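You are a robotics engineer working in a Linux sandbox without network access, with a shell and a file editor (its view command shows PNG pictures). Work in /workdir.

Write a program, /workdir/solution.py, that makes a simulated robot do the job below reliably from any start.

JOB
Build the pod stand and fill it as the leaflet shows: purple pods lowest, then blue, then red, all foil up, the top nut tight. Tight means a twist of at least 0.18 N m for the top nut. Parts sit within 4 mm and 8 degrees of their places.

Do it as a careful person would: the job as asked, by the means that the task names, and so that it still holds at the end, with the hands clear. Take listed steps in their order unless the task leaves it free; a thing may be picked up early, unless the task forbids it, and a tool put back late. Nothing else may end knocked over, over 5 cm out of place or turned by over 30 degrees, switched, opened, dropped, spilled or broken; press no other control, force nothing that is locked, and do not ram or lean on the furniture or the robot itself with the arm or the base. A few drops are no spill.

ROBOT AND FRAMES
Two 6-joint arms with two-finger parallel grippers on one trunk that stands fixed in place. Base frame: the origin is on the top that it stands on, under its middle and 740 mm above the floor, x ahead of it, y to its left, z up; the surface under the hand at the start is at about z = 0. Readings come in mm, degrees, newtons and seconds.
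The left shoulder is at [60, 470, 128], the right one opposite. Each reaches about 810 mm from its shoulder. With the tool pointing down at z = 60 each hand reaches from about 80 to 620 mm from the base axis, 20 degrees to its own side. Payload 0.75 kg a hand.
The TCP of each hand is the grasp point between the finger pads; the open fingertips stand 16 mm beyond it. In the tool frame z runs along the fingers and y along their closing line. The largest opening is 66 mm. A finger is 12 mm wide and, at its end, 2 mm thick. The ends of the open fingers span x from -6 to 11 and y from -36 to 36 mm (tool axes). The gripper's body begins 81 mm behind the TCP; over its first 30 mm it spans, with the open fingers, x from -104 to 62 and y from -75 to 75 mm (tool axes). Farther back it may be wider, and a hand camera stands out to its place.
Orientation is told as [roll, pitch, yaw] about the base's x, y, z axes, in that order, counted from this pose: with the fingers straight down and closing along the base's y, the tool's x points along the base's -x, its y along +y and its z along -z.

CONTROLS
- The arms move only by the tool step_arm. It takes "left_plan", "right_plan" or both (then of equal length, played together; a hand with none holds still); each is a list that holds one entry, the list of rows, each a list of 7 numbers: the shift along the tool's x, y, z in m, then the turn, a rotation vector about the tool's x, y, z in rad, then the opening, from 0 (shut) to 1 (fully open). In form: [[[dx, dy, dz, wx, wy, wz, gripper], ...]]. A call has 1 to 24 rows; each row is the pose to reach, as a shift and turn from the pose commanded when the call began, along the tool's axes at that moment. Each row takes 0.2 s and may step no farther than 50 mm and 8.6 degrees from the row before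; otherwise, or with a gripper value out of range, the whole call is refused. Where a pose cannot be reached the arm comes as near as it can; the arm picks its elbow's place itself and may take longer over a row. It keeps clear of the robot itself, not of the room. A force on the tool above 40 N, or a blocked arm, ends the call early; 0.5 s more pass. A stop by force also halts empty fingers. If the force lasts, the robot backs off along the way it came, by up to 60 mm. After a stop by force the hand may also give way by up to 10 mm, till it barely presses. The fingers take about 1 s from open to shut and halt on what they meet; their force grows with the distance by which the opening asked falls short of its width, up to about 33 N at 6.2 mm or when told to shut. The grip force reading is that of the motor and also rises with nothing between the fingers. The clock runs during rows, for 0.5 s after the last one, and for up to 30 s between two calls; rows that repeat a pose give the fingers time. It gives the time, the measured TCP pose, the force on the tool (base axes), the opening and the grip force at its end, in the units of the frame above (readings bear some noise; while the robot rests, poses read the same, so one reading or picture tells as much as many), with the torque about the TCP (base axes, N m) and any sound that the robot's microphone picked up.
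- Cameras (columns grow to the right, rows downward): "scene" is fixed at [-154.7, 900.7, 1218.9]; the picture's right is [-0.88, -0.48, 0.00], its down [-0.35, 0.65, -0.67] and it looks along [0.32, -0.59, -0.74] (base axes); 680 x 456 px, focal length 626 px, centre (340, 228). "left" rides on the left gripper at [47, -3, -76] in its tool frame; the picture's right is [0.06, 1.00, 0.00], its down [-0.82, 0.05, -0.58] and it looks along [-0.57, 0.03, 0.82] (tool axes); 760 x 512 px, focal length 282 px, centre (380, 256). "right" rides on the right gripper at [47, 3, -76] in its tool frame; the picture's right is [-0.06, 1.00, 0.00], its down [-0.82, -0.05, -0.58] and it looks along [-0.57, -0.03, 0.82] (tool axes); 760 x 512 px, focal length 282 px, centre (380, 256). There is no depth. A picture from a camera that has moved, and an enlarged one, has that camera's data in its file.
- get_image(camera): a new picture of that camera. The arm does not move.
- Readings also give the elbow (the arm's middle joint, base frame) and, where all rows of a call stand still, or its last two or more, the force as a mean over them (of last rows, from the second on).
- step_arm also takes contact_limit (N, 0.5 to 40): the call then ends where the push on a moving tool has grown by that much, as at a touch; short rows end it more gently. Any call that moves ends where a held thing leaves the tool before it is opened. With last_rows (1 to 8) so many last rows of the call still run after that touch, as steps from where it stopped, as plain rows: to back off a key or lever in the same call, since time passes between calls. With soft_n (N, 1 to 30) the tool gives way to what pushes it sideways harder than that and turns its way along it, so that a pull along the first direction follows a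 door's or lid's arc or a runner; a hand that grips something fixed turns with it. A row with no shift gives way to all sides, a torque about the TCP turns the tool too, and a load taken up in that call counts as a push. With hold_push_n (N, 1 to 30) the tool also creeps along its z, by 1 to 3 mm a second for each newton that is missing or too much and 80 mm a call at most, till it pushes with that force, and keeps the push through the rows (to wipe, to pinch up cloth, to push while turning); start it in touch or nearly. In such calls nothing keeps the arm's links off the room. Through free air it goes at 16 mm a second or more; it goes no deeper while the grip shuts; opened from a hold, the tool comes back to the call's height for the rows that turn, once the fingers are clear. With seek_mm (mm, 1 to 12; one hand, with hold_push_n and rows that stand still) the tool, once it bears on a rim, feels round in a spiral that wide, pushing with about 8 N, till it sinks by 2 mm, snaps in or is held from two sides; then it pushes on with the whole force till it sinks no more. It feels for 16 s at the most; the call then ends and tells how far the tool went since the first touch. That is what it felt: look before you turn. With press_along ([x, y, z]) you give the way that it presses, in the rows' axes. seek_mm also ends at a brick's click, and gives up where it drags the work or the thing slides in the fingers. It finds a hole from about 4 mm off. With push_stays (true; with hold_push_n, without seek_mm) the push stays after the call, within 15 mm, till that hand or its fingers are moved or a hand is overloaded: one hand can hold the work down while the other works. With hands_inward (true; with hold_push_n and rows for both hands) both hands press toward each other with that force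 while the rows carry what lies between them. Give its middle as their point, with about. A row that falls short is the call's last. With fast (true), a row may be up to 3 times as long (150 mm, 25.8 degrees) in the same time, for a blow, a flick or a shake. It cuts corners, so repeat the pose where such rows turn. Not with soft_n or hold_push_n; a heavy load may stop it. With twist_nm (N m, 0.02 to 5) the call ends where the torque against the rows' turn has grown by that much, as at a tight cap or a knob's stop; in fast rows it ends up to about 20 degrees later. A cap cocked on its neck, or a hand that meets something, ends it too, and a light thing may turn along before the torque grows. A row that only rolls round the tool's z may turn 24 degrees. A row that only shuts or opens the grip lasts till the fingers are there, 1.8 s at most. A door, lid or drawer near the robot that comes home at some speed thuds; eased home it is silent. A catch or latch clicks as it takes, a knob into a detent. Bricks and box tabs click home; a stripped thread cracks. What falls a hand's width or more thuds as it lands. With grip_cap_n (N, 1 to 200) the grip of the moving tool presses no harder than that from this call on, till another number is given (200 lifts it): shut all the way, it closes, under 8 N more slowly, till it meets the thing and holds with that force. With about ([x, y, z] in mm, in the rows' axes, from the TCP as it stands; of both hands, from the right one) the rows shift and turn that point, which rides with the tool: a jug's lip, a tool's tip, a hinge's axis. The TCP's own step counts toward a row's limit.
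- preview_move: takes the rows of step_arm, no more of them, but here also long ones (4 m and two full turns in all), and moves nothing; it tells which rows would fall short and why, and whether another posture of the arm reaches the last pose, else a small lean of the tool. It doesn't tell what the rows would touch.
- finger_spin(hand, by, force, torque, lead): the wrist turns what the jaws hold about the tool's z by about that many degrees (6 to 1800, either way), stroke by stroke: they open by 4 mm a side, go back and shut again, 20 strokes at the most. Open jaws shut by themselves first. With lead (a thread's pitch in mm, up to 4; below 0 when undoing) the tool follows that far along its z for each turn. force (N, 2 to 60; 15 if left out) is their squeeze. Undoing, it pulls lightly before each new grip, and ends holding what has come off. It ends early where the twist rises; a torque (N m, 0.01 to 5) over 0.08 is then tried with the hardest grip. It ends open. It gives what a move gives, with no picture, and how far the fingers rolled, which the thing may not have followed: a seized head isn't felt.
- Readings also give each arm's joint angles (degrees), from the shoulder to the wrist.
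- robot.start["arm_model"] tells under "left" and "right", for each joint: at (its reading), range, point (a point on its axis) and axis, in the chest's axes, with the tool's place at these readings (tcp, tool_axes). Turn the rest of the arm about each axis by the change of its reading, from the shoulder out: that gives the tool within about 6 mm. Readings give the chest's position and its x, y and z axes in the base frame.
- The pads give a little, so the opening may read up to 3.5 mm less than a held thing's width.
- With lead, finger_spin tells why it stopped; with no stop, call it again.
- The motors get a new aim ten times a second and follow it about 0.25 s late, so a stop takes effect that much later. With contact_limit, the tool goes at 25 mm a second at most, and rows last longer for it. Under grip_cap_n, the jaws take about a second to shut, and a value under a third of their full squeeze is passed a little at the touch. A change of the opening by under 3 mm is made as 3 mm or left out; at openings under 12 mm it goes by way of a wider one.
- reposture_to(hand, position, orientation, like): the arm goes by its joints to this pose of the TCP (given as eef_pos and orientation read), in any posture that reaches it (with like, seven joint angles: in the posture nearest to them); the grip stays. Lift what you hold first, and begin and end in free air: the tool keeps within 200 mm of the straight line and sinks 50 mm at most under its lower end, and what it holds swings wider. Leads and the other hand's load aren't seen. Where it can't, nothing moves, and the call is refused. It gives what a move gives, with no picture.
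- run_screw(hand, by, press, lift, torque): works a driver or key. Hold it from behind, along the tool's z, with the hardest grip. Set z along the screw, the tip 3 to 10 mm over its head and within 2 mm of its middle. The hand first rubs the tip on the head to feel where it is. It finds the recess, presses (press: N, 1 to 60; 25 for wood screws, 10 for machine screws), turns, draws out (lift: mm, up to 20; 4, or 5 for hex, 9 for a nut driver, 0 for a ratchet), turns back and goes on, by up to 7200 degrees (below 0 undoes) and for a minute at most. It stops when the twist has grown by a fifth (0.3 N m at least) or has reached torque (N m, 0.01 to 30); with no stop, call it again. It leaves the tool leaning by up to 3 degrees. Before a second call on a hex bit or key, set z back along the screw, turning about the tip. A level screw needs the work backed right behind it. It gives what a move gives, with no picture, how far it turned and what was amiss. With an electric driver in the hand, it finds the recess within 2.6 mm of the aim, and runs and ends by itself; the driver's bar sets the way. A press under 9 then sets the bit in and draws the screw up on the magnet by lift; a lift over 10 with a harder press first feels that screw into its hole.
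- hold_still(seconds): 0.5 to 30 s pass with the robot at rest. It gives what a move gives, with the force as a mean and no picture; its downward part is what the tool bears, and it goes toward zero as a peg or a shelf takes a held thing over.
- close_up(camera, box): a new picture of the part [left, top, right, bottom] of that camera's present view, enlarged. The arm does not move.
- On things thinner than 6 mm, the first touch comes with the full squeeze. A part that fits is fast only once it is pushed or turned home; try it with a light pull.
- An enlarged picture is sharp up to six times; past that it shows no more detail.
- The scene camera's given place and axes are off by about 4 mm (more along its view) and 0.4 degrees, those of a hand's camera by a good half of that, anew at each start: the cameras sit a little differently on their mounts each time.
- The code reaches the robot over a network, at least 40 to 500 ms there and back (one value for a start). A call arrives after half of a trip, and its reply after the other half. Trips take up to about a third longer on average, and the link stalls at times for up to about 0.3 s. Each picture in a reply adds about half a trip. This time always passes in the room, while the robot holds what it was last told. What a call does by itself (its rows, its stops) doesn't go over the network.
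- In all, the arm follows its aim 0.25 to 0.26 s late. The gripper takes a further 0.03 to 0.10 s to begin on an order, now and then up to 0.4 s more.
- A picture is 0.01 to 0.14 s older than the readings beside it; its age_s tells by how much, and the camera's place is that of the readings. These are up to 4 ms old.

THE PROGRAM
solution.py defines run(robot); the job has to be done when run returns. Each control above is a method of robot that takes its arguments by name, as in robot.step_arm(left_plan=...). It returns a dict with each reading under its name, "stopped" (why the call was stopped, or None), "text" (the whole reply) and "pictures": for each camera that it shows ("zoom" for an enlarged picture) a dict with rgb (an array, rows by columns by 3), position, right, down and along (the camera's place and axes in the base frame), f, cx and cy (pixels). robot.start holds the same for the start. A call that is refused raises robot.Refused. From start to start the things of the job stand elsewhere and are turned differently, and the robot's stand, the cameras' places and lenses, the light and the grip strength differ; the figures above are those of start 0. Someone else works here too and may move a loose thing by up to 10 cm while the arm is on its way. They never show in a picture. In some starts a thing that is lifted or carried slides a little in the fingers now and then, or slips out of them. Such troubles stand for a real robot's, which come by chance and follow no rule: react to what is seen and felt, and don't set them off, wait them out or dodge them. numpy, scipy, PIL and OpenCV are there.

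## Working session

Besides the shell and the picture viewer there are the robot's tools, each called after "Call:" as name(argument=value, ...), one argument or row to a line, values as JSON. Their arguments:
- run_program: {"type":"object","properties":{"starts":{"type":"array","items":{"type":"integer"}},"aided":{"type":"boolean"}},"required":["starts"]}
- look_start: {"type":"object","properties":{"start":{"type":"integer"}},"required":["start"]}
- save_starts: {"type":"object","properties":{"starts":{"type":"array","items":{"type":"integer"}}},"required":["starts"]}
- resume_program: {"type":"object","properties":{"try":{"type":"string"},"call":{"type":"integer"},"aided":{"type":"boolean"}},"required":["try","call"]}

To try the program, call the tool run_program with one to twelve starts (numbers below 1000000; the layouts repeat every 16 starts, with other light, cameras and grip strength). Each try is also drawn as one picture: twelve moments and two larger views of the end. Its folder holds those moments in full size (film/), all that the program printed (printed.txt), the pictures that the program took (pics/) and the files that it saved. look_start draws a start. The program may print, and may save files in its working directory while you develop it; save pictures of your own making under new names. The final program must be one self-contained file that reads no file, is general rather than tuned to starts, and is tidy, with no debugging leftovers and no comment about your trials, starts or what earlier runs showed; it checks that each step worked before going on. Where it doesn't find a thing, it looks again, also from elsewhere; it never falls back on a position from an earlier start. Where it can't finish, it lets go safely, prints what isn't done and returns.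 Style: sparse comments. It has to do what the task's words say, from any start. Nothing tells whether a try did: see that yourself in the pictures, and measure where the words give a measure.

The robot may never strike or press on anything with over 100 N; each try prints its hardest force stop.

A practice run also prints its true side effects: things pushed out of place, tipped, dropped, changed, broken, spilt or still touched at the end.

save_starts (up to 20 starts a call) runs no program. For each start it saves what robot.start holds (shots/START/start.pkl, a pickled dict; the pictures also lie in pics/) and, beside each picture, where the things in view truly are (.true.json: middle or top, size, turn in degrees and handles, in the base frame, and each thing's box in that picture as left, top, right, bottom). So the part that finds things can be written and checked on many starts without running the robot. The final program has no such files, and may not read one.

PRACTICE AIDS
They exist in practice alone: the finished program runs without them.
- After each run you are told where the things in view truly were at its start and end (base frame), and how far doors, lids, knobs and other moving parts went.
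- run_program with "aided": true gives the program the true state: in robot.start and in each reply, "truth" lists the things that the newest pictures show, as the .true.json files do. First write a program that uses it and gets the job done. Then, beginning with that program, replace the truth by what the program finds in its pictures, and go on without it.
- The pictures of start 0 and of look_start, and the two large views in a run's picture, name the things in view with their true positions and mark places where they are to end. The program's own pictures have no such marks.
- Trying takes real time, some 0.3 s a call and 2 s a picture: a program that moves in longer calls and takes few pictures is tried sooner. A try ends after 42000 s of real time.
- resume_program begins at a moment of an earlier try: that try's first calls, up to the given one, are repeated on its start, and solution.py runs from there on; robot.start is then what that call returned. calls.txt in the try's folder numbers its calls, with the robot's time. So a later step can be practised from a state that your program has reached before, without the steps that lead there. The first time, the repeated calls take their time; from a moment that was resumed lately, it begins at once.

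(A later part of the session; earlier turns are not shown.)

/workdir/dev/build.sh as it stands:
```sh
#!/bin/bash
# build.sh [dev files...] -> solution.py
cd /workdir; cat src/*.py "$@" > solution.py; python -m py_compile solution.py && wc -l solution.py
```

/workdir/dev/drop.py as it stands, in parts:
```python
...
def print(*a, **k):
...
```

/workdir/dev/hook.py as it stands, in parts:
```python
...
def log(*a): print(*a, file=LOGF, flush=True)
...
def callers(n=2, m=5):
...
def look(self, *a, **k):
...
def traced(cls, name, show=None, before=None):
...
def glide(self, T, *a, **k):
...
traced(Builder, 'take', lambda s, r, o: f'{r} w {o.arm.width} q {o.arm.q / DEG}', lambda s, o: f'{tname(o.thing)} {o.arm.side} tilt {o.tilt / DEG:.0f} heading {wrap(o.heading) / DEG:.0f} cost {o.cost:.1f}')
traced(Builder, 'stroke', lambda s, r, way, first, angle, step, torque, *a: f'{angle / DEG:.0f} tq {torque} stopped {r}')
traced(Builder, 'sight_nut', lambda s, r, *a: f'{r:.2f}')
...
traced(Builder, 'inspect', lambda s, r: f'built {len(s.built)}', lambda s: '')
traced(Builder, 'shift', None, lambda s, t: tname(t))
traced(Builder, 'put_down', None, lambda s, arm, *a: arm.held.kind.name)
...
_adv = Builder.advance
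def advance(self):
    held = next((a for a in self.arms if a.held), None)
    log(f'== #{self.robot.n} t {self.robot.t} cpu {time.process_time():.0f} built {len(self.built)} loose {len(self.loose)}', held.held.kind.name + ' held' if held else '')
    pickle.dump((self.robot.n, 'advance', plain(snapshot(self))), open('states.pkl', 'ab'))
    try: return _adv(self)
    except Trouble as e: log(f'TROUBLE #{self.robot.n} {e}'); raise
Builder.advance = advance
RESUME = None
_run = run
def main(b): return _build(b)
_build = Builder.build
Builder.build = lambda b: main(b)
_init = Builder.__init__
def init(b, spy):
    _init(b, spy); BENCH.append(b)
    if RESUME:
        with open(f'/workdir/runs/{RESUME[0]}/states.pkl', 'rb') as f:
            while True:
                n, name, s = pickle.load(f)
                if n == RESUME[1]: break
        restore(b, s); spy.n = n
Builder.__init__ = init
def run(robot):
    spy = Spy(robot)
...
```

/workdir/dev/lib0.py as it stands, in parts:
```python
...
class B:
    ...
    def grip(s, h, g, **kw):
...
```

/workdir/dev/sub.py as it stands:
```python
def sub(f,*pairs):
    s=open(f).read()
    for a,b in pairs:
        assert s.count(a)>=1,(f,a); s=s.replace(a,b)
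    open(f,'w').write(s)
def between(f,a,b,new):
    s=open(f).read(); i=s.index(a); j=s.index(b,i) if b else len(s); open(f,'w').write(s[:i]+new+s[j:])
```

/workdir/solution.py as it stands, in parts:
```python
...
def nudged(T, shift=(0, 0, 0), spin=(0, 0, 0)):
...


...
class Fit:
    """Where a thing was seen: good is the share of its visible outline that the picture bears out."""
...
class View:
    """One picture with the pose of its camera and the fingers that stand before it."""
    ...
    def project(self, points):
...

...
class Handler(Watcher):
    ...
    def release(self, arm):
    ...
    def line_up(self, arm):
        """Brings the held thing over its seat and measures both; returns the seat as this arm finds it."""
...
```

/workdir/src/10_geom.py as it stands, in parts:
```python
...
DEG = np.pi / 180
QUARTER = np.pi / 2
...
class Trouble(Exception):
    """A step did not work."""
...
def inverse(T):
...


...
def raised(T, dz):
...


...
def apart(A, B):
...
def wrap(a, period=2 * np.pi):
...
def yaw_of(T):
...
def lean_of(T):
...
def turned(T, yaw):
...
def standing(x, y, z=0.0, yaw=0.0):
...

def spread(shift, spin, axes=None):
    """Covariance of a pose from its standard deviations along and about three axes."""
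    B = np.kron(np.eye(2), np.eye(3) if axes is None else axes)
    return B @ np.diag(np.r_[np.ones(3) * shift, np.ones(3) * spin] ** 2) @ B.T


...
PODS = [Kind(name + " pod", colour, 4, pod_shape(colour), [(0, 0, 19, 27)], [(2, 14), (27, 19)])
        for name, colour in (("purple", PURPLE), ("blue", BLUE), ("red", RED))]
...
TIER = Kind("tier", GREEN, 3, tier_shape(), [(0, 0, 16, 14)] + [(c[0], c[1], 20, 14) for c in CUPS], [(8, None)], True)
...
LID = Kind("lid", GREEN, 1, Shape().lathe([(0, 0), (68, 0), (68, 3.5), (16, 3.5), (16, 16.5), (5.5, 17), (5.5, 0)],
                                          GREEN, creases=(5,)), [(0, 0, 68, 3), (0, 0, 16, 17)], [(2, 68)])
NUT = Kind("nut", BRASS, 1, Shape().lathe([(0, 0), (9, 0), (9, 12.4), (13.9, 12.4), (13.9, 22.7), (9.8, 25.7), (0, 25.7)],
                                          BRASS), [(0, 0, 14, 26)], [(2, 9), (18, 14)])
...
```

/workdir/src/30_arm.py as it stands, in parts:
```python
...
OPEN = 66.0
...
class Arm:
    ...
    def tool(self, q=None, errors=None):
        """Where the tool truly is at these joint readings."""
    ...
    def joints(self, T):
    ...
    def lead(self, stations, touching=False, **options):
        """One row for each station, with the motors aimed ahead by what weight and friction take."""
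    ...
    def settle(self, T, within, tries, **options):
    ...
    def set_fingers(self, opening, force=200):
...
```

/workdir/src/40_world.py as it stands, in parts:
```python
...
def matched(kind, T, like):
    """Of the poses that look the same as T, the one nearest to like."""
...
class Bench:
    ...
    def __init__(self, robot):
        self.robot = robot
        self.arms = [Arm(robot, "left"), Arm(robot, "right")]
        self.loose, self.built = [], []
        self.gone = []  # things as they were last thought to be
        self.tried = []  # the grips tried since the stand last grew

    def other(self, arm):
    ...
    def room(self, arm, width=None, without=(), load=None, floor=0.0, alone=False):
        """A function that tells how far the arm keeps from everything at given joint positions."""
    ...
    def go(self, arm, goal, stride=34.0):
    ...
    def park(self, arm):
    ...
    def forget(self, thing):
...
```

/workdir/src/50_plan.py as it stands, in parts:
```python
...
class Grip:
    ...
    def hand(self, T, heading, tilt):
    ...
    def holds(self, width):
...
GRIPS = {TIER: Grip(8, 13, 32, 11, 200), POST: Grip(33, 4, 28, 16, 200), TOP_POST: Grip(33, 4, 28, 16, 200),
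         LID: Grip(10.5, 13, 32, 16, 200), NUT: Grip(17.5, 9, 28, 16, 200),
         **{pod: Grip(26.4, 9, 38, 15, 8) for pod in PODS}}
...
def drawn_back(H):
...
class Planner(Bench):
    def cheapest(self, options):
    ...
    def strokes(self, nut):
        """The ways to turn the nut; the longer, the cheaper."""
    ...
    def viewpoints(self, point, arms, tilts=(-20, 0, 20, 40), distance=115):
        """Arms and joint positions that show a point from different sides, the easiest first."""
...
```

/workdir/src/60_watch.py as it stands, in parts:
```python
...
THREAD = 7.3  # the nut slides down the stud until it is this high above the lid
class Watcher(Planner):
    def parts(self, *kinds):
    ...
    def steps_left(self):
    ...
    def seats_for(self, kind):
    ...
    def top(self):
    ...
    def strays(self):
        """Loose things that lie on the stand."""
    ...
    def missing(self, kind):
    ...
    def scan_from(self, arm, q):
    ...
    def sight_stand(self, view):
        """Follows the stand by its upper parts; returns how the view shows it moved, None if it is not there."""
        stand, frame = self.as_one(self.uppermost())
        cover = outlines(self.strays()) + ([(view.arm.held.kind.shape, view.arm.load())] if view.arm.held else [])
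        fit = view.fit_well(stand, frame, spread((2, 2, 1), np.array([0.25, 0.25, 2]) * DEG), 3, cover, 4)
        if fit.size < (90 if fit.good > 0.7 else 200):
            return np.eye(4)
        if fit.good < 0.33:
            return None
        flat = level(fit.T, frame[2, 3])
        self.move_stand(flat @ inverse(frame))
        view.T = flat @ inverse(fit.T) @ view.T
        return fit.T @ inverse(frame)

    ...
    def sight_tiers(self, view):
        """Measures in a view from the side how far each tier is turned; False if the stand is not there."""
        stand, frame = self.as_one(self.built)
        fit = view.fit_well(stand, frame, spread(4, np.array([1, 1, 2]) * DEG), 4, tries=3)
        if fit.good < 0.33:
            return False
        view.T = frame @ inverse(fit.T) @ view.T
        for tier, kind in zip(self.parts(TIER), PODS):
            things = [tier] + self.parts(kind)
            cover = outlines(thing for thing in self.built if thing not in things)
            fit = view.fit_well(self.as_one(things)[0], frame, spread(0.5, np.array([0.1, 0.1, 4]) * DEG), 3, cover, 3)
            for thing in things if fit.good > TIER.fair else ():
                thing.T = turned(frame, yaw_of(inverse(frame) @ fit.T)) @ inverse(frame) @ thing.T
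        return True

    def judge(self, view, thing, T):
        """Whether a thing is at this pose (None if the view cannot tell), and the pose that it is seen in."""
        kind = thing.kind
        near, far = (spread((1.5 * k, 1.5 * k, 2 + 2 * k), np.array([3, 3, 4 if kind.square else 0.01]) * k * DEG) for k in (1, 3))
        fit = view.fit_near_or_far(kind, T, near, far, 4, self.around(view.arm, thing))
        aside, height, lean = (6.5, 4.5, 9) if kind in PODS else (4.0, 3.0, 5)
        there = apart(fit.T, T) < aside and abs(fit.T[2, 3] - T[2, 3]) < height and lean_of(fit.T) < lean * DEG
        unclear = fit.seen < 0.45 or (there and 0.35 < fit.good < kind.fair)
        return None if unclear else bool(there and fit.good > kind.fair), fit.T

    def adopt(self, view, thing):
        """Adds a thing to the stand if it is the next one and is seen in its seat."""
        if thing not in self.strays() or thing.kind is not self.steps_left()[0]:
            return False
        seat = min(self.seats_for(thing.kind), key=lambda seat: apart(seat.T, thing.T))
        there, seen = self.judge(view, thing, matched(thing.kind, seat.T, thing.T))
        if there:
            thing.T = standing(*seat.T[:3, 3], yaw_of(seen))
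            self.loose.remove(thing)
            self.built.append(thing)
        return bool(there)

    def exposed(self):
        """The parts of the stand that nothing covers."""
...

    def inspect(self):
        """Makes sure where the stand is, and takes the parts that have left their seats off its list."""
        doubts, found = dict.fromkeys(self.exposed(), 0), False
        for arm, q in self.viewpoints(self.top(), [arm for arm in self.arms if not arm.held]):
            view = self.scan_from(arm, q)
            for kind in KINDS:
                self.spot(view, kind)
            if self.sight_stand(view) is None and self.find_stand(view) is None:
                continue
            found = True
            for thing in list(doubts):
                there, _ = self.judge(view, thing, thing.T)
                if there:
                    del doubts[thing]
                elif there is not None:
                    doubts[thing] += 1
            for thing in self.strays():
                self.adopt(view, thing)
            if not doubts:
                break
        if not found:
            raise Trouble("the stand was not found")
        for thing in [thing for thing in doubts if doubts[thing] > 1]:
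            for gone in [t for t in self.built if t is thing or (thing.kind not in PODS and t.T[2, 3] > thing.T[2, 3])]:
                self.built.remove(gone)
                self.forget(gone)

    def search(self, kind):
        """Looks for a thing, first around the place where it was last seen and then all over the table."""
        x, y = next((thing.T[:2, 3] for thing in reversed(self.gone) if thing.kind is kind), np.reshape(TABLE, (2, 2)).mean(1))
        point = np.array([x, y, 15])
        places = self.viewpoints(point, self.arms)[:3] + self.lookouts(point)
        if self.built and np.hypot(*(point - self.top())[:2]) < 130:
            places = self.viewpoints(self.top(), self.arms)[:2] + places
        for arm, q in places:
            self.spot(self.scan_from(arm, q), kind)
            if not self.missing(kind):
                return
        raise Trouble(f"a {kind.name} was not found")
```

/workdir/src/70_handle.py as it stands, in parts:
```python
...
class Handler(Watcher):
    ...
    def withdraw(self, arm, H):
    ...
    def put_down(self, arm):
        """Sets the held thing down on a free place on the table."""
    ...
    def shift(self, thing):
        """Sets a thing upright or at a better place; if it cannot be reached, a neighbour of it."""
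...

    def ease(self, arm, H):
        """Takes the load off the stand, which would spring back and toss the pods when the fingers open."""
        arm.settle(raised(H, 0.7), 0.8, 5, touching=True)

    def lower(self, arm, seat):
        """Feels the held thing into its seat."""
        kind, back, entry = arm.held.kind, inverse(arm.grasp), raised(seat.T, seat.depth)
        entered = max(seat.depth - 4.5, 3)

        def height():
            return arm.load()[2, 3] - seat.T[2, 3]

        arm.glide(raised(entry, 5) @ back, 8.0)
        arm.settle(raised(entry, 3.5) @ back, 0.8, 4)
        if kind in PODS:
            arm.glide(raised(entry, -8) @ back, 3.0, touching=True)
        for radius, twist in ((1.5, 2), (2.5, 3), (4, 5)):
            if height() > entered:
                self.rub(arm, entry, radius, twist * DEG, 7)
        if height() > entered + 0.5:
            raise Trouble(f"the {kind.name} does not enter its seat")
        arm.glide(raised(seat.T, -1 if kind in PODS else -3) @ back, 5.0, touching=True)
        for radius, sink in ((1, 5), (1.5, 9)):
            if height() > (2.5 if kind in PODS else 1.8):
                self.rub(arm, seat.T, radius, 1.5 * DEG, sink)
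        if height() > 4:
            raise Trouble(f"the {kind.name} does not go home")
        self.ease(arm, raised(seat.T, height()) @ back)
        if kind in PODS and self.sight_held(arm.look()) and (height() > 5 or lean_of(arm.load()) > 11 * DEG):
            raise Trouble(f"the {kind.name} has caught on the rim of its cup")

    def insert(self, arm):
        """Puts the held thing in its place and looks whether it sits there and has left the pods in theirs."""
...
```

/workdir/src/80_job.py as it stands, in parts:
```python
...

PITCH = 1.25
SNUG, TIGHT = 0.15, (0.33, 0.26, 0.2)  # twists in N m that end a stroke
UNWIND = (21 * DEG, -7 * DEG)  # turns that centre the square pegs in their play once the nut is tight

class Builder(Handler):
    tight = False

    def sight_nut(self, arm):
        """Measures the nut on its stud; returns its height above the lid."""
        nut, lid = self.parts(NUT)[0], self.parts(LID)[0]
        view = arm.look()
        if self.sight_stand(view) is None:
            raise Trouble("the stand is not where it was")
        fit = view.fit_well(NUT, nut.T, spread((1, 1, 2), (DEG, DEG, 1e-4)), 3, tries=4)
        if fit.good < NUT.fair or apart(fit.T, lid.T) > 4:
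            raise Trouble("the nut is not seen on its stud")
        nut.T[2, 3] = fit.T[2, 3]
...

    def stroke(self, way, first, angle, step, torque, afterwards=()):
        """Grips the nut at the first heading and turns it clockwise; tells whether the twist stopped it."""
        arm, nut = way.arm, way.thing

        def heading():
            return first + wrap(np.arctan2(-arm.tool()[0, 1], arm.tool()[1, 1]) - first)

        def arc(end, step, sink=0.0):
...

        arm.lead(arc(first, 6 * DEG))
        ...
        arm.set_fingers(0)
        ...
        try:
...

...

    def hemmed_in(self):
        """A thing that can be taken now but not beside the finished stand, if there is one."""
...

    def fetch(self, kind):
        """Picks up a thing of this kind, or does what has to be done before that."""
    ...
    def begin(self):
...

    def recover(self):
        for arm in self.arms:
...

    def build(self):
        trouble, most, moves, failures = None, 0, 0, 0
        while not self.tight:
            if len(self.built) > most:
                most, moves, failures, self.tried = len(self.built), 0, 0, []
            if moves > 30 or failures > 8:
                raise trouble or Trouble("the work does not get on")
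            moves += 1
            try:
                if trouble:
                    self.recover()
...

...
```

View /tmp/a.png

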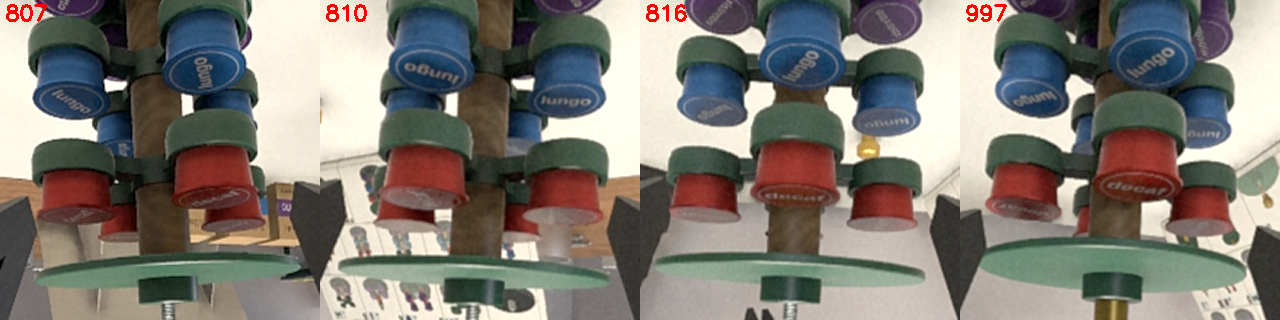

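```bash
cd /workdir; . dev/seg.sh; seg 041_start6 630 660 | head -30; python3 - <<'E'
import sys; sys.path.insert(0,'dev')
from sub import *
sub('src/70_handle.py',('''    def ease(self, arm, H):
        """Takes the load off the stand, which would spring back and toss the pods when the fingers open."""
        arm.settle(raised(H, 0.7), 0.8, 5, touching=True)

''',''),("""        self.ease(arm, raised(seat.T, height()) @ back)
        if kind in PODS and self.sight_held""","""        if kind not in PODS:  # so that the stand is not under load when the fingers open
            arm.settle(raised(seat.T, height() + 0.3) @ back, 0.9, 4, touching=True)
        elif self.sight_held"""))
sub('src/10_geom.py',('''def spread(''','''def heading_of(H):
    return np.arctan2(-H[0, 1], H[1, 1])


def spread('''))
sub('src/60_watch.py',('''(None if the view cannot tell), and the pose that it is seen in."""''','''(None if the view cannot tell), and the fit that tells so."""'''),
('''        there = apart(fit.T, T) < aside and abs(fit.T[2, 3] - T[2, 3]) < height and lean_of(fit.T) < lean * DEG
        unclear = fit.seen < 0.45 or (there and 0.35 < fit.good < kind.fair)
        return None if unclear else bool(there and fit.good > kind.fair), fit.T
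''','''        rise = fit.T[2, 3] - T[2, 3]
        there = apart(fit.T, T) < aside and abs(rise) < height and lean_of(fit.T) < lean * DEG
        if fit.seen < 0.45:
            return None, fit
        if there and fit.good > kind.fair:
            return True, fit
        return None if fit.good > 0.35 and (there or (kind in PODS and rise < -2.5)) else False, fit
'''),
('''        there, seen = self.judge(view, thing, matched(thing.kind, seat.T, thing.T))
        if there:
            thing.T = standing(*seat.T[:3, 3], yaw_of(seen))''','''        there, fit = self.judge(view, thing, matched(thing.kind, seat.T, thing.T))
        if there:
            thing.T = standing(*seat.T[:3, 3], yaw_of(fit.T))'''),
('''    def inspect(self):''','''    def review(self, view, doubts):
        """Clears the parts that a view shows in their seats and adds to the doubt about those that it does not."""
        for thing in list(doubts):
            there, fit = self.judge(view, thing, thing.T)
            if there:
                del doubts[thing]
            elif there is not None:
                doubts[thing] += 2 if fit.good > thing.kind.convincing and lean_of(fit.T) > 20 * DEG else 1

    def strike_off(self, doubts):
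        for thing in [thing for thing in doubts if doubts[thing] > 1]:
            for gone in [t for t in self.built if t is thing or (thing.kind not in PODS and t.T[2, 3] > thing.T[2, 3])]:
                self.built.remove(gone)
                self.forget(gone)

    def inspect(self):'''),
('''            for thing in list(doubts):
                there, _ = self.judge(view, thing, thing.T)
                if there:
                    del doubts[thing]
                elif there is not None:
                    doubts[thing] += 1
''','''            self.review(view, doubts)
'''),
('''            raise Trouble("the stand was not found")
        for thing in [thing for thing in doubts if doubts[thing] > 1]:
            for gone in [t for t in self.built if t is thing or (thing.kind not in PODS and t.T[2, 3] > thing.T[2, 3])]:
                self.built.remove(gone)
                self.forget(gone)
''','''            raise Trouble("the stand was not found")
        self.strike_off(doubts)

    def side_viewpoints(self, arms):
        return self.viewpoints(self.top() * (1, 1, 0.33), arms, (42, 48, 54), 195)

    def look_under(self):
        """Looks from the side at the pods that are covered, and takes those that have left their cups off the list."""
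        doubts = {pod: 0 for pod in self.parts(*PODS) if pod not in self.exposed()}
        for arm, q in self.side_viewpoints(self.arms):
            if not doubts:
                break
            view = self.scan_from(arm, q)
            self.sight_tiers(view)
            self.review(view, doubts)
        self.strike_off(doubts)
'''),
('''each tier is turned; False if the stand is not there."""''','''each tier is turned."""'''),
('''        if fit.good < 0.33:
            return False
        view.T = frame''','''        if fit.good < 0.33:
            raise Trouble("the stand is not where it was")
        view.T = frame'''),
('''@ inverse(frame) @ thing.T
        return True
''','''@ inverse(frame) @ thing.T
'''))
between('src/80_job.py','    def stroke(self','    def hemmed_in','''    def reach_nut(self):
        """Brings open fingers around the nut; returns the way to turn it."""
        way = self.cheapest(self.strokes(self.parts(NUT)[0]))
        if way is None:
            raise Trouble("the nut cannot be reached")
        self.tried.append(way)
        arm, nut, middle = way.arm, way.thing, way.heading - way.span / 2
        self.park(self.other(arm))
        arm.opening = OPEN
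        self.go(arm, arm.joints(drawn_back(way.grip.hand(nut.T, middle, way.tilt))))
        self.sight_nut(arm)
        arm.opening = way.grip.taking
        for height in (15, 0):
            arm.glide(raised(way.grip.hand(nut.T, middle, way.tilt), height), 10.0)
        return way

    def swing(self, way, angle, step, sink=0.0, **options):
        """Swings the hand about the nut's axis."""
        arm, T = way.arm, raised(way.thing.T, -sink)
        headings = heading_of(arm.tool()) + np.linspace(0, angle, min(2 + int(abs(angle) / step), 24))[1:]
        arm.lead([arm.joints(way.grip.hand(T, heading, way.tilt)) for heading in headings], arm.opening == 0, **options)

    def grip_nut(self, way, heading):
        arm = way.arm
        self.swing(way, wrap(heading - heading_of(arm.tool())), 6 * DEG)
        arm.settle(way.grip.hand(way.thing.T, heading, way.tilt), 0.9, 3)
        arm.set_fingers(0)
        if not way.grip.holds(arm.width):
            raise Trouble("the fingers missed the nut")

    def stroke(self, way, angle, step, torque, afterwards=()):
        """Grips the nut, turns it and lets go; tells whether the twist stopped it."""
        self.grip_nut(way, way.heading - (way.span + angle) / 2)
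        try:
            self.swing(way, angle, step, 2.0 if angle < 0 else 0.5, twist_nm=torque)
            stopped = False
        except Interrupted as stop:
            if "torque" not in str(stop):
                raise
            stopped = True
        for back in afterwards if stopped else ():
            self.swing(way, back, step, 1.0)
        way.arm.set_fingers(way.grip.taking)
        return stopped

    def square_up(self, way):
        """Turns the stand by its nut until the other hand sees the top tier in line with the lowest."""
        viewer, tiers = self.other(way.arm), self.parts(TIER)

        def twist():
            self.sight_tiers(viewer.look())
            return wrap(yaw_of(tiers[-1].T) - yaw_of(tiers[0].T), QUARTER)

        places = [q for _, q in self.side_viewpoints([viewer]) if self.room(viewer)(q) > 10]
        self.go(viewer, places[0] if places else None)
        for _ in range(3):
            off = twist()
            if abs(off) < 2 * DEG:
                break
            sense = -np.sign(off)
            self.grip_nut(way, way.heading - way.span / 2)
            for _ in range(10):
                self.swing(way, sense * 2.5 * DEG, 2.5 * DEG, 1.0)
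                if sense * twist() > -1.2 * DEG:
                    break
            self.swing(way, -sense * PLAY, 2.5 * DEG, 1.0)
            way.arm.set_fingers(way.grip.taking)

    def tighten(self):
        """Runs the nut down stroke by stroke and tightens it."""
        way = self.reach_nut()
        for _ in range(int(1.5 * THREAD_TURN / way.span)):
            stopped = self.stroke(way, -way.span, 5 * DEG, SNUG)
            if self.sight_nut(way.arm) < 1.5 and stopped:
                break
        else:
            raise Trouble("the nut does not run down")
        if not any(self.stroke(way, -min(way.span, 60 * DEG), 2.5 * DEG, torque, UNWIND) for torque in TIGHT):
            raise Trouble("the nut does not come tight")
        if self.sight_nut(way.arm) > 1.5:
            raise Trouble("the nut is not down on the lid")
        self.tight = True
        self.square_up(way)
        self.withdraw(way.arm, way.arm.tool())

    def loosen(self):
        way = self.reach_nut()
        self.tight = False
        for _ in range(int(1.2 * THREAD_TURN / way.span)):
            self.stroke(way, way.span, 5 * DEG, 2 * TIGHT[0])
            height = self.sight_nut(way.arm)
        self.withdraw(way.arm, way.arm.tool())
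        if height < THREAD - 1.5:
            raise Trouble("the nut does not come off")

    def in_the_way(self):
        """The uppermost of the parts that have to come off again before a pod can be put back, if there are any."""
        unfilled = [tier for tier, kind in zip(self.parts(TIER), PODS) if self.seats_for(kind)]
        above = [thing for thing in self.built + self.strays() if unfilled and thing.T[2, 3] > unfilled[0].T[2, 3] + 50]
        return max(above, key=lambda thing: thing.T[2, 3], default=None)

    def take_off(self, thing):
        if thing in self.built:
            if thing.kind is NUT:
                self.loosen()
            self.built.remove(thing)
            self.loose.append(thing)
            self.checked = None
        self.shift(thing)

''')
sub('src/80_job.py',("PITCH = 1.25\n","THREAD_TURN = THREAD / 1.25 * 2 * np.pi\n"),
("UNWIND = (21 * DEG, -7 * DEG)  # turns that centre the square pegs in their play once the nut is tight","PLAY = 7 * DEG  # of the top post on its peg, to either side\nUNWIND = (19 * DEG, -PLAY)  # turns that centre the square pegs in their play once the nut is tight"),
("    tight = False\n\n","    tight = False\n    checked = None  # the part that was on top when the covered pods were last looked at\n\n"))
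between('src/80_job.py','    def advance(self','    def recover','''    def advance(self):
        """Does the next thing that there is to do."""
        arm = next((arm for arm in self.arms if arm.held), None)
        left = self.steps_left()
        if not self.built:
            self.begin()
        elif arm and arm.held.kind is left[0] and arm.grip is GRIPS[left[0]] and arm.attempts < 3:
            self.insert(arm)
        elif arm:
            self.put_down(arm)
        elif self.in_the_way():
            self.take_off(self.in_the_way())
        elif not left and not self.tight:
            self.tighten()
        elif self.built[-1].kind in (TIER, LID, NUT) and self.built[-1] is not self.checked:
            self.look_under()
            self.checked = self.built[-1]
        elif self.missing(left[0]):
            self.search(left[0])
        else:
            self.fetch(left[0])

''')
between('src/80_job.py','    def build(self','            try:','''    def build(self):
        trouble, size, moves, failures, setbacks = None, 0, 0, 0, 0
        while self.steps_left() or self.checked is not self.built[-1]:
            if len(self.built) != size:
                setbacks += len(self.built) < size
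                size, moves, failures, self.tried = len(self.built), 0, 0, []
            if moves > 30 or failures > 8 or setbacks > 40:
                raise trouble or Trouble("the work does not get on")
            moves += 1
''')
sub('src/40_world.py',("since the stand last grew","since the stand last changed"))
sub('dev/hook.py',("lambda s, r, way, first, angle, step, torque, *a:","lambda s, r, way, angle, step, torque, *a:"),
("traced(Builder, 'shift'","""traced(Builder, 'look_under', lambda s, r: f'built {len(s.built)}', lambda s: '')
traced(Builder, 'review', lambda s, r, v, doubts: [(t.kind.name[0], n) for t, n in doubts.items()])
traced(Builder, 'sight_tiers', lambda s, r, v: [round(float(wrap(yaw_of(t.T) - yaw_of(s.parts(TIER)[0].T), QUARTER) / DEG), 1) for t in s.parts(TIER)[1:]])
traced(Builder, 'shift'"""))
E
sed -n '/def advance/,$p' src/80_job.py
```

```text
 #631 set_fingers w 35.2 gf 7.8 F [0. -0.3 1. ] M [12. -1. 0.]
 #632 take True w 35.2 q [63.1 -18.6 140.3 19.5 65.1 -111.8]
== #632 t 991.3 cpu 135 built 17 loose 3 red pod held
 fit#635 sight_held red pod good 0.90 seen 0.88 size 422 d [0.5 -0.3 2.4 0.7 -1.3 0. ]
 fit#635 sight_stand stand good 0.68 seen 0.56 size 1715 d [-0.5 -0.7 -0.2 -0.4 -0.3 0.2]
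 #638 touch [-0.5 0. -0.7 -0.4 0.3 0.1] w 35.2 gf 7.4 F [8.4 12.5 3.4] M [-10. -1. 0.]
 #639 touch [-0.8 -0.4 1.3 -0.1 0.1 0.1] w 35.2 gf 7.5 F [4.7 7.4 0.1] M [2. -9. 6.]
 #640 touch [0.6 0.8 3. 0.4 -0.2 0.2] w 35.2 gf 7.4 F [-6.5 -10.2 -2.8] M [8. -1. 6.]
 #641 touch [1.3 -1.5 -4.6 -0.5 -0.1 0. ] w 35.2 gf 5.8 F [-0.7 -1.7 2.2] M [7. -6. 3.]
 #642 touch [0.1 1.1 4.4 0.4 -0.1 -0.1] w 35.2 gf 6.2 F [0.4 -0.9 -2.1] M [-10. 1. -5.]
 #643 touch [-1.5 -0.7 0.1 0. 0.1 0.2] w 35.2 gf 5.6 F [7.4 12.3 2.2] M [-7. 7. -5.]
 #644 touch [0.2 0.6 2.7 0.3 -0.1 0.2] w 35.2 gf 5.9 F [-7.2 -10.9 -2.8] M [3. 2. 5.]
 fit#645 sight_held red pod good 0.84 seen 0.69 size 341 d [-1.9 0.4 2. 1.3 3.8 0. ]
 fit#645 sight_held red pod good 0.84 seen 0.70 size 346 d [-1.9 0.4 2. 1.4 3.9 0. ]
TROUBLE #645 the red pod has caught on the rim of its cup
 #646 set_fingers w 35.2 gf 6.2 F [-6.3 -10.7 -3.4] M [2. 3. 9.]
 fit#647 sight_held red pod good 0.84 seen 0.70 size 345 d [-0. 0. 0. 0. 0.1 -0. ]
 fit#647 sight_held red pod good 0.84 seen 0.70 size 346 d [-0. 0. -0. 0. 0.1 -0. ]
 >#648 inspect 
 fit#651 sight_stand stand good 0.81 seen 1.00 size 1949 d [-0.1 2.3 0.1 0.3 -0.4 0.2]
 fit#651 judge tier good 0.82 seen 0.67 size 1127 d [-0.1 0.2 0.6 -0.7 0.4 -0.1]
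 fit#651 judge red pod good 0.98 seen 0.74 size 243 d [-0.9 -0.3 0.7 -0.6 1.3 -0. ]
 fit#651 judge red pod good 1.00 seen 0.71 size 155 d [-0.3 -0.1 -0.1 -0.1 0.3 0. ]
 fit#651 judge red pod good 0.98 seen 0.72 size 221 d [0.9 0.8 0.8 -0. 0.1 0. ]
 #651 inspect built 17
== #651 t 1021.3 cpu 139 built 17 loose 3 red pod held
 fit#654 sight_held red pod good 0.86 seen 0.88 size 432 d [0.6 0.6 -0.5 -0.1 -0.7 0. ]
 fit#654 sight_held red pod good 0.92 seen 0.89 size 439 d [0.4 0.3 -0.4 -1.4 -0. -0.1]
 fit#654 sight_stand stand good 0.65 seen 0.53 size 1716 d [-0.6 -2.5 0.3 -0.6 -0.1 0.4]
 #658 touch [0.6 0.7 3.6 0.2 -0.1 0.1] w 35.2 gf 6.0 F [7. 8.7 2.8] M [-2. 9. -5.]
    def advance(self):
        """Does the next thing that there is to do."""
        arm = next((arm for arm in self.arms if arm.held), None)
        left = self.steps_left()
        if not self.built:
            self.begin()
        elif arm and arm.held.kind is left[0] and arm.grip is GRIPS[left[0]] and arm.attempts < 3:
            self.insert(arm)
        elif arm:
            self.put_down(arm)
        elif self.in_the_way():
            self.take_off(self.in_the_way())
        elif not left and not self.tight:
            self.tighten()
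        elif self.built[-1].kind in (TIER, LID, NUT) and self.built[-1] is not self.checked:
            self.look_under()
            self.checked = self.built[-1]
        elif self.missing(left[0]):
            self.search(left[0])
        else:
            self.fetch(left[0])

    def recover(self):
        for arm in self.arms:
            self.free(arm)
        if self.built:
            self.inspect()

    def build(self):
        trouble, size, moves, failures, setbacks = None, 0, 0, 0, 0
        while self.steps_left() or self.checked is not self.built[-1]:
            if len(self.built) != size:
                setbacks += len(self.built) < size
                size, moves, failures, self.tried = len(self.built), 0, 0, []
            if moves > 30 or failures > 8 or setbacks > 40:
                raise trouble or Trouble("the work does not get on")
            moves += 1
            try:
                if trouble:
                    self.recover()
                trouble = None
                self.advance()
            except Trouble as new:
                trouble, failures = new, failures + 1
                print(f"Trying again: {trouble}.")

    def leave(self):
        """Sets down whatever is still held and takes both hands away."""
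        for arm in self.arms:
            for _ in range(3):
                try:
                    self.free(arm)
                    if arm.held:
                        self.put_down(arm)
                    self.park(arm)
                    break
                except Trouble as trouble:
                    print(f"The {arm.side} hand is not clear yet: {trouble}.")


def run(robot):
    builder = Builder(robot)
    try:
        builder.build()
        print("The stand is built and filled, and its nut is tight.")
    except Trouble as trouble:
        left = [f"place a {kind.name}" for kind in builder.steps_left()] + ["tighten the nut"]
        print(f"Stopped: {trouble}. Not done: {', '.join(left)}.")
    builder.leave()
```

```bash
cd /workdir; python3 - <<'E'
import sys; sys.path.insert(0,'dev')
from sub import *
sub('src/80_job.py',("    tight = False\n    checked = None  # the part that was on top when the covered pods were last looked at\n","    tight = False\n    checked = False  # whether the covered pods have been looked at since the stand last changed\n"),
("        way = self.reach_nut()\n        self.tight = False\n","        way = self.reach_nut()\n"),
("            self.checked = None\n",""),
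("and self.built[-1] is not self.checked:","and not self.checked:"),("self.checked = self.built[-1]","self.checked = True"),
("""builder.steps_left()] + ["tighten the nut"]
""","""builder.steps_left()]
        left.append("check the covered pods" if builder.tight else "tighten the nut")
"""),
("""        self.go(viewer, places[0] if places else None)
""","""        if not places:
            return
        self.go(viewer, places[0])
"""))
between('src/80_job.py','    def build(self','    def leave','''    def build(self):
        trouble, moves, failures, setbacks = None, 0, 0, 0
        while not (self.tight and self.checked):
            if moves > 30 or failures > 8 or setbacks > 40:
                raise trouble or Trouble("the work does not get on")
            size, moves = len(self.built), moves + 1
            try:
                if trouble:
                    self.recover()
                trouble = None
                self.advance()
            except Trouble as new:
                trouble, failures = new, failures + 1
                print(f"Trying again: {trouble}.")
            if len(self.built) != size:
                moves, failures, setbacks = 0, 0, setbacks + (len(self.built) < size)
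                self.tried, self.tight, self.checked = [], False, False

''')
E
cat > dev/tip.py <<'E'

# ======== dev: leaves one pod with its foot on the rim and hides that until a chosen stage
TIP = {}
def tilted(b):
    P = b.robot.start['pictures']['scene']; uv = View(P, np.ones(3)).project(b.top() * (1, 1, 0.5))[0]
    r = b.robot.close_up(camera='scene', box=[int(x) for x in np.r_[uv - (66, 44), uv + (66, 44)]])
    tr = r['truth']; tr = tr['things'] if isinstance(tr, dict) else tr
    return [(t['name'][:5], t['centre'], t['tilt']) for t in tr if 'coffee' in t['name'] and t['tilt'] > 8]
_insert = Builder.insert
def insert_tip(self, arm):
    if not TIP:
        import fcntl
        with open('/workdir/dev/counter', 'a+') as f:
            fcntl.flock(f, fcntl.LOCK_EX); f.seek(0); k = len(f.read()); f.write('x')
        TIP.update(zip(('pod', 'stage'), PLANS[k % len(PLANS)])); TIP['rng'] = np.random.default_rng(k); log('TIP plan', TIP)
    if len(self.built) != TIP['pod'] or TIP.get('done'): return _insert(self, arm)
    seat = self.line_up(arm); back = inverse(arm.grasp); rng = TIP['rng']
    a = rng.uniform(0, 7); d = np.r_[np.cos(a), np.sin(a), 0] * rng.uniform(7, 10)
    arm.glide(nudged(raised(seat.T, 16), d) @ back, 8.0); arm.settle(nudged(raised(seat.T, 11), d) @ back, 0.8, 4, touching=True)
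    thing = self.release(arm); T = tilted(self); log(f'TIP #{self.robot.n}', T)
    if not T or np.hypot(*(np.array(T[0][1]) - seat.T[:3, 3])[:2]) > 15 or T[0][1][2] < seat.T[2, 3]: raise Trouble('tip failed')
    TIP['done'] = True; TIP['thing'] = thing; thing.T = seat.T; self.loose.remove(thing); self.built.append(thing)
Builder.insert = insert_tip
_judge = Builder.judge
def judge_tip(self, view, thing, T):
    if len(self.built) >= TIP.get('stage', 0) and 'look_under' in callers(1, 6): TIP['thing'] = None
    if thing is TIP.get('thing'): return True, Fit(thing.kind, T, view.T)
    return _judge(self, view, thing, T)
Builder.judge = judge_tip
E
echo "PLANS = [(5, 8), (11, 14), (17, 20), (17, 21), (5, 14), (11, 20)]" > dev/plan.py; rm -f dev/counter; touch dev/counter; chmod 666 dev/counter; dev/build.sh dev/hook.py dev/plan.py dev/tip.py; python3 -m pyflakes solution.py 2>&1 | head
```

```text
2191 solution.py
python3.13: No module named pyflakes
```

Call:
run_program(
  starts=[2,3,5,7,8,10],
  aided=true,
)

```text
start 2: the program ran to its end; ended at 715 s after 316 calls; force stops 0; side effects: none; picture: runs/042_start2/film.png
truly, at the start (base frame, mm): pod tier middle [146.0, 218.0, 7.0], turned 111.0 degrees; ristretto coffee pod middle [92.0, -331.0, 14.0], turned 45.0 degrees; ristretto coffee pod middle [495.0, -125.0, 14.0], turned 56.0 degrees; ristretto coffee pod middle [509.0, -364.0, 14.0], turned 31.0 degrees; ristretto coffee pod middle [298.0, -328.0, 14.0], turned -21.0 degrees; post middle [276.0, 91.0, 37.0], turned 174.0 degrees; pod tier middle [258.0, 414.0, 7.0], turned -163.0 degrees; lungo coffee pod middle [433.0, -363.0, 14.0], turned -66.0 degrees; lungo coffee pod middle [231.0, -183.0, 14.0], turned 60.0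 degrees; lungo coffee pod middle [337.0, -206.0, 14.0], turned -148.0 degrees; lungo coffee pod middle [486.0, -438.0, 14.0], turned 81.0 degrees; post middle [377.0, 165.0, 37.0], turned -133.0 degrees; pod tier middle [619.0, 53.0, 7.0], turned 83.0 degrees; decaf coffee pod middle [329.0, -478.0, 14.0], turned 112.0 degrees; decaf coffee pod middle [389.0, -445.0, 14.0], turned 87.0 degrees; decaf coffee pod middle [480.0, -196.0, 14.0], turned -84.0 degrees
truly, at the end (base frame, mm): pod tier middle [345.0, -30.0, 23.0], turned 89.0 degrees; ristretto coffee pod middle [345.0, -78.0, 34.0], turned 121.0 degrees; ristretto coffee pod middle [346.0, 18.0, 34.0], turned 85.0 degrees; ristretto coffee pod middle [298.0, -30.0, 34.0], turned 76.0 degrees; ristretto coffee pod middle [393.0, -30.0, 34.0], turned 40.0 degrees; post middle [454.0, 187.0, 37.0], turned -151.0 degrees; pod tier middle [345.0, -30.0, 81.0], turned 180.0 degrees; lungo coffee pod middle [437.0, -462.0, 14.0], turned -63.0 degrees; lungo coffee pod middle [231.0, -183.0, 14.0], turned 60.0 degrees; lungo coffee pod middle [346.0, 18.0, 92.0], turned -88.0 degrees; lungo coffee pod middle [296.0, -30.0, 92.0], turned 172.0 degrees; post middle [345.0, -30.0, 67.0], turned -180.0 degrees; pod tier middle [619.0, 53.0, 7.0], turned 83.0 degrees; decaf coffee pod middle [329.0, -478.0, 14.0], turned 112.0 degrees; decaf coffee pod middle [389.0, -445.0, 14.0], turned 87.0 degrees; decaf coffee pod middle [480.0, -196.0, 14.0], turned -84.0 degrees
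Trying again: the post does not sit right.
Trying again: the blue pod is no longer there.
Trying again: the blue pod cannot be reached.
Trying again: the blue pod cannot be reached.
Trying again: the blue pod cannot be reached.
Trying again: the blue pod cannot be reached.
Trying again: the blue pod cannot be reached.
Trying again: the blue pod cannot be reached.
Trying again: the blue pod cannot be reached.
Trying again: the blue pod cannot be reached.
Stopped: the blue pod cannot be reached. Not done: place a blue pod, place a blue pod, place a post, place a tier, place a red pod, place a red pod, place a red pod, place a red pod, place a top post, place a lid, place a nut, tighten the nut.

start 3: the program ran to its end; ended at 1538 s after 753 calls; force stops 0; side effects: none; picture: runs/042_start3/film.png
truly, at the start (base frame, mm): pod tier middle [130.0, 160.0, 7.0], turned 72.0 degrees; ristretto coffee pod middle [283.0, -308.0, 14.0], turned 101.0 degrees; ristretto coffee pod middle [160.0, -7.0, 14.0], turned 14.0 degrees; ristretto coffee pod middle [474.0, 67.0, 14.0], turned -130.0 degrees; ristretto coffee pod middle [201.0, -455.0, 14.0], turned -134.0 degrees; post middle [415.0, -259.0, 37.0], turned 103.0 degrees; pod tier middle [296.0, 369.0, 7.0], turned -119.0 degrees; lungo coffee pod middle [282.0, -421.0, 14.0], turned 70.0 degrees; lungo coffee pod middle [291.0, -184.0, 14.0], turned -158.0 degrees; lungo coffee pod middle [459.0, -83.0, 14.0], turned 0.0 degrees; lungo coffee pod middle [427.0, -382.0, 14.0], turned 67.0 degrees; post middle [520.0, -181.0, 37.0], turned -111.0 degrees; pod tier middle [496.0, 236.0, 7.0], turned -95.0 degrees; decaf coffee pod middle [109.0, -113.0, 14.0], turned -73.0 degrees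; decaf coffee pod middle [111.0, -233.0, 14.0], turned -71.0 degrees; decaf coffee pod middle [176.0, -127.0, 14.0], turned -7.0 degrees
truly, at the end (base frame, mm): pod tier middle [345.0, 20.0, 81.0], turned 175.0 degrees; ristretto coffee pod middle [345.0, -29.0, 34.0], turned 72.0 degrees; ristretto coffee pod middle [297.0, 19.0, 34.0], turned 0.0 degrees; ristretto coffee pod middle [346.0, 67.0, 34.0], turned -143.0 degrees; ristretto coffee pod middle [393.0, 20.0, 34.0], turned 106.0 degrees; post middle [345.0, 20.0, 125.0], turned 87.0 degrees; pod tier middle [345.0, 20.0, 139.0], turned -93.0 degrees; lungo coffee pod middle [298.0, 24.0, 92.0], turned 68.0 degrees; lungo coffee pod middle [393.0, 16.0, 92.0], turned 167.0 degrees; lungo coffee pod middle [341.0, -28.0, 92.0], turned 11.0 degrees; lungo coffee pod middle [349.0, 67.0, 92.0], turned 64.0 degrees; post middle [345.0, 20.0, 67.0], turned -93.0 degrees; pod tier middle [345.0, 20.0, 23.0], turned -90.0 degrees; decaf coffee pod middle [297.0, 23.0, 149.0], turned -138.0 degrees; decaf coffee pod middle [348.0, 67.0, 150.0], turned -146.0 degrees; decaf coffee pod middle [392.0, 16.0, 150.0], turned -102.0 degrees
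Trying again: tip failed.
The stand is built and filled, and its nut is tight.

start 5: the program ran to its end; ended at 1904 s after 858 calls; force stops 0; side effects: none; picture: runs/042_start5/film.png
truly, at the start (base frame, mm): pod tier middle [246.0, 213.0, 7.0], turned -68.0 degrees; ristretto coffee pod middle [166.0, -127.0, 14.0], turned 3.0 degrees; ristretto coffee pod middle [272.0, -157.0, 14.0], turned -154.0 degrees; ristretto coffee pod middle [388.0, -280.0, 14.0], turned -96.0 degrees; ristretto coffee pod middle [325.0, -498.0, 14.0], turned 81.0 degrees; post middle [473.0, 10.0, 37.0], turned 164.0 degrees; pod tier middle [265.0, 443.0, 7.0], turned 14.0 degrees; lungo coffee pod middle [327.0, -362.0, 14.0], turned -69.0 degrees; lungo coffee pod middle [505.0, -302.0, 14.0], turned -18.0 degrees; lungo coffee pod middle [581.0, 85.0, 14.0], turned 98.0 degrees; lungo coffee pod middle [240.0, -389.0, 14.0], turned -69.0 degrees; post middle [183.0, 67.0, 37.0], turned -27.0 degrees; pod tier middle [562.0, 201.0, 7.0], turned -92.0 degrees; decaf coffee pod middle [478.0, 79.0, 14.0], turned -13.0 degrees; decaf coffee pod middle [131.0, -236.0, 14.0], turned -42.0 degrees; decaf coffee pod middle [219.0, -271.0, 14.0], turned -5.0 degrees
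truly, at the end (base frame, mm): pod tier middle [345.0, 20.0, 81.0], turned -2.0 degrees; ristretto coffee pod middle [393.0, 20.0, 34.0], turned 14.0 degrees; ristretto coffee pod middle [346.0, 68.0, 34.0], turned -109.0 degrees; ristretto coffee pod middle [298.0, 20.0, 34.0], turned -21.0 degrees; ristretto coffee pod middle [345.0, -28.0, 34.0], turned -150.0 degrees; post middle [345.0, 20.0, 67.0], turned 179.0 degrees; pod tier middle [345.0, 20.0, 139.0], turned -2.0 degrees; lungo coffee pod middle [297.0, 22.0, 92.0], turned 24.0 degrees; lungo coffee pod middle [347.0, 68.0, 92.0], turned 24.0 degrees; lungo coffee pod middle [344.0, -28.0, 92.0], turned -20.0 degrees; post middle [345.0, 20.0, 125.0], turned -2.0 degrees; pod tier middle [345.0, 20.0, 23.0], turned -90.0 degrees; decaf coffee pod middle [347.0, 67.0, 150.0], turned -16.0 degrees; decaf coffee pod middle [394.0, 17.0, 149.0], turned -119.0 degrees; decaf coffee pod middle [343.0, -28.0, 149.0], turned -50.0 degrees; decaf coffee pod middle [298.0, 21.0, 150.0], turned 165.0 degrees
Trying again: the purple pod cannot be seated as it is held.
Trying again: the purple pod cannot be seated as it is held.
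Trying again: tip failed.
The stand is built and filled, and its nut is tight.

start 7: the program ran to its end; ended at 1493 s after 695 calls; force stops 0; side effects: none; picture: runs/042_start7/film.png
truly, at the start (base frame, mm): pod tier middle [182.0, 219.0, 7.0], turned 6.0 degrees; ristretto coffee pod middle [477.0, -289.0, 14.0], turned -6.0 degrees; ristretto coffee pod middle [228.0, -79.0, 14.0], turned 137.0 degrees; ristretto coffee pod middle [366.0, -356.0, 14.0], turned -80.0 degrees; ristretto coffee pod middle [71.0, -267.0, 14.0], turned 151.0 degrees; post middle [126.0, 34.0, 37.0], turned -93.0 degrees; pod tier middle [377.0, 459.0, 7.0], turned 16.0 degrees; lungo coffee pod middle [241.0, -394.0, 14.0], turned 96.0 degrees; lungo coffee pod middle [240.0, -476.0, 14.0], turned 132.0 degrees; lungo coffee pod middle [470.0, -19.0, 14.0], turned 79.0 degrees; lungo coffee pod middle [388.0, -143.0, 14.0], turned -120.0 degrees; post middle [571.0, 181.0, 37.0], turned 32.0 degrees; pod tier middle [425.0, 264.0, 7.0], turned -72.0 degrees; decaf coffee pod middle [513.0, -476.0, 14.0], turned -174.0 degrees; decaf coffee pod middle [358.0, -482.0, 14.0], turned -173.0 degrees; decaf coffee pod middle [279.0, -269.0, 14.0], turned 22.0 degrees
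truly, at the end (base frame, mm): pod tier middle [182.0, 219.0, 7.0], turned 6.0 degrees; ristretto coffee pod middle [343.0, -27.0, 34.0], turned 29.0 degrees; ristretto coffee pod middle [393.0, 18.0, 34.0], turned 106.0 degrees; ristretto coffee pod middle [347.0, 68.0, 34.0], turned -81.0 degrees; ristretto coffee pod middle [4.0, -278.0, 14.0], turned 148.0 degrees; post middle [126.0, 34.0, 37.0], turned -93.0 degrees; pod tier middle [377.0, 459.0, 7.0], turned 16.0 degrees; lungo coffee pod middle [241.0, -394.0, 14.0], turned 96.0 degrees; lungo coffee pod middle [240.0, -476.0, 14.0], turned 132.0 degrees; lungo coffee pod middle [470.0, -19.0, 14.0], turned 79.0 degrees; lungo coffee pod middle [388.0, -143.0, 14.0], turned -120.0 degrees; post middle [571.0, 181.0, 37.0], turned 32.0 degrees; pod tier middle [345.0, 20.0, 23.0], turned -92.0 degrees; decaf coffee pod middle [513.0, -476.0, 14.0], turned -174.0 degrees; decaf coffee pod middle [358.0, -482.0, 14.0], turned -173.0 degrees; decaf coffee pod middle [279.0, -269.0, 14.0], turned 22.0 degrees
Trying again: a purple pod was not found.
Trying again: a purple pod was not found.
Trying again: a purple pod was not found.
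Trying again: a purple pod was not found.
Trying again: a purple pod was not found.
Trying again: a purple pod was not found.
Trying again: a purple pod was not found.
Trying again: a purple pod was not found.
Trying again: a purple pod was not found.
Stopped: a purple pod was not found. Not done: place a purple pod, place a post, place a tier, place a blue pod, place a blue pod, place a blue pod, place a blue pod, place a post, place a tier, place a red pod, place a red pod, place a red pod, place a red pod, place a top post, place a lid, place a nut, tighten the nut.

start 8: the program ran to its end; ended at 2389 s after 1191 calls; force stops 0; side effects: none; picture: runs/042_start8/film.png
truly, at the start (base frame, mm): pod tier middle [223.0, 211.0, 7.0], turned 70.0 degrees; ristretto coffee pod middle [63.0, -220.0, 14.0], turned 70.0 degrees; ristretto coffee pod middle [429.0, -304.0, 14.0], turned 140.0 degrees; ristretto coffee pod middle [394.0, -108.0, 14.0], turned 126.0 degrees; ristretto coffee pod middle [310.0, -136.0, 14.0], turned -74.0 degrees; post middle [214.0, 57.0, 37.0], turned 136.0 degrees; pod tier middle [240.0, 411.0, 7.0], turned 14.0 degrees; lungo coffee pod middle [165.0, -190.0, 14.0], turned 33.0 degrees; lungo coffee pod middle [556.0, 57.0, 14.0], turned -170.0 degrees; lungo coffee pod middle [441.0, -208.0, 14.0], turned 115.0 degrees; lungo coffee pod middle [441.0, -460.0, 14.0], turned 109.0 degrees; post middle [585.0, -23.0, 37.0], turned 69.0 degrees; pod tier middle [510.0, 191.0, 7.0], turned 172.0 degrees; decaf coffee pod middle [185.0, -30.0, 14.0], turned 46.0 degrees; decaf coffee pod middle [521.0, -222.0, 14.0], turned 65.0 degrees; decaf coffee pod middle [280.0, -238.0, 14.0], turned 87.0 degrees
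truly, at the end (base frame, mm): pod tier middle [345.0, 20.0, 81.0], turned 0.0 degrees; ristretto coffee pod middle [296.0, 20.0, 34.0], turned 100.0 degrees; ristretto coffee pod middle [392.0, 20.0, 34.0], turned -144.0 degrees; ristretto coffee pod middle [345.0, -28.0, 34.0], turned 142.0 degrees; ristretto coffee pod middle [344.0, 67.0, 34.0], turned -27.0 degrees; post middle [345.0, 20.0, 67.0], turned -178.0 degrees; pod tier middle [345.0, 20.0, 139.0], turned 89.0 degrees; lungo coffee pod middle [393.0, 19.0, 92.0], turned -71.0 degrees; lungo coffee pod middle [345.0, -27.0, 92.0], turned 157.0 degrees; lungo coffee pod middle [345.0, 67.0, 91.0], turned 115.0 degrees; lungo coffee pod middle [298.0, 21.0, 92.0], turned 126.0 degrees; post middle [345.0, 20.0, 125.0], turned 92.0 degrees; pod tier middle [345.0, 20.0, 23.0], turned 180.0 degrees; decaf coffee pod middle [297.0, 21.0, 150.0], turned 75.0 degrees; decaf coffee pod middle [393.0, 19.0, 150.0], turned 33.0 degrees; decaf coffee pod middle [346.0, 68.0, 149.0], turned 96.0 degrees
Trying again: the top post does not sit right.
The stand is built and filled, and its nut is tight.

start 10: the program ran to its end; ended at 1483 s after 785 calls; force stops 0; side effects: none; picture: runs/042_start10/film.png
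truly, at the start (base frame, mm): pod tier middle [154.0, 128.0, 7.0], turned -85.0 degrees; ristretto coffee pod middle [138.0, -304.0, 14.0], turned 67.0 degrees; ristretto coffee pod middle [285.0, -120.0, 14.0], turned 22.0 degrees; ristretto coffee pod middle [238.0, -297.0, 14.0], turned 25.0 degrees; ristretto coffee pod middle [359.0, -263.0, 14.0], turned -20.0 degrees; post middle [599.0, 97.0, 37.0], turned 72.0 degrees; pod tier middle [238.0, 390.0, 7.0], turned 120.0 degrees; lungo coffee pod middle [486.0, -123.0, 14.0], turned -8.0 degrees; lungo coffee pod middle [350.0, -156.0, 14.0], turned 88.0 degrees; lungo coffee pod middle [217.0, -84.0, 14.0], turned -33.0 degrees; lungo coffee pod middle [286.0, -491.0, 14.0], turned 173.0 degrees; post middle [489.0, 49.0, 37.0], turned 102.0 degrees; pod tier middle [472.0, 244.0, 7.0], turned -36.0 degrees; decaf coffee pod middle [584.0, 21.0, 14.0], turned -113.0 degrees; decaf coffee pod middle [195.0, -190.0, 14.0], turned -12.0 degrees; decaf coffee pod middle [454.0, -282.0, 14.0], turned -44.0 degrees
truly, at the end (base frame, mm): pod tier middle [345.0, 20.0, 81.0], turned -1.0 degrees; ristretto coffee pod middle [394.0, 20.0, 34.0], turned -59.0 degrees; ristretto coffee pod middle [345.0, -27.0, 34.0], turned -8.0 degrees; ristretto coffee pod middle [297.0, 20.0, 34.0], turned -4.0 degrees; ristretto coffee pod middle [346.0, 68.0, 34.0], turned -36.0 degrees; post middle [345.0, 20.0, 125.0], turned 0.0 degrees; pod tier middle [345.0, 20.0, 139.0], turned 91.0 degrees; lungo coffee pod middle [346.0, 67.0, 92.0], turned 23.0 degrees; lungo coffee pod middle [344.0, -27.0, 92.0], turned 71.0 degrees; lungo coffee pod middle [392.0, 20.0, 92.0], turned -82.0 degrees; lungo coffee pod middle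 [297.0, 21.0, 92.0], turned -85.0 degrees; post middle [345.0, 20.0, 67.0], turned 90.0 degrees; pod tier middle [345.0, 20.0, 23.0], turned -90.0 degrees; decaf coffee pod middle [392.0, 20.0, 150.0], turned -114.0 degrees; decaf coffee pod middle [344.0, 69.0, 149.0], turned 36.0 degrees; decaf coffee pod middle [297.0, 21.0, 149.0], turned 18.0 degrees
Trying again: tip failed.
Trying again: tip failed.
The stand is built and filled, and its nut is tight.
```

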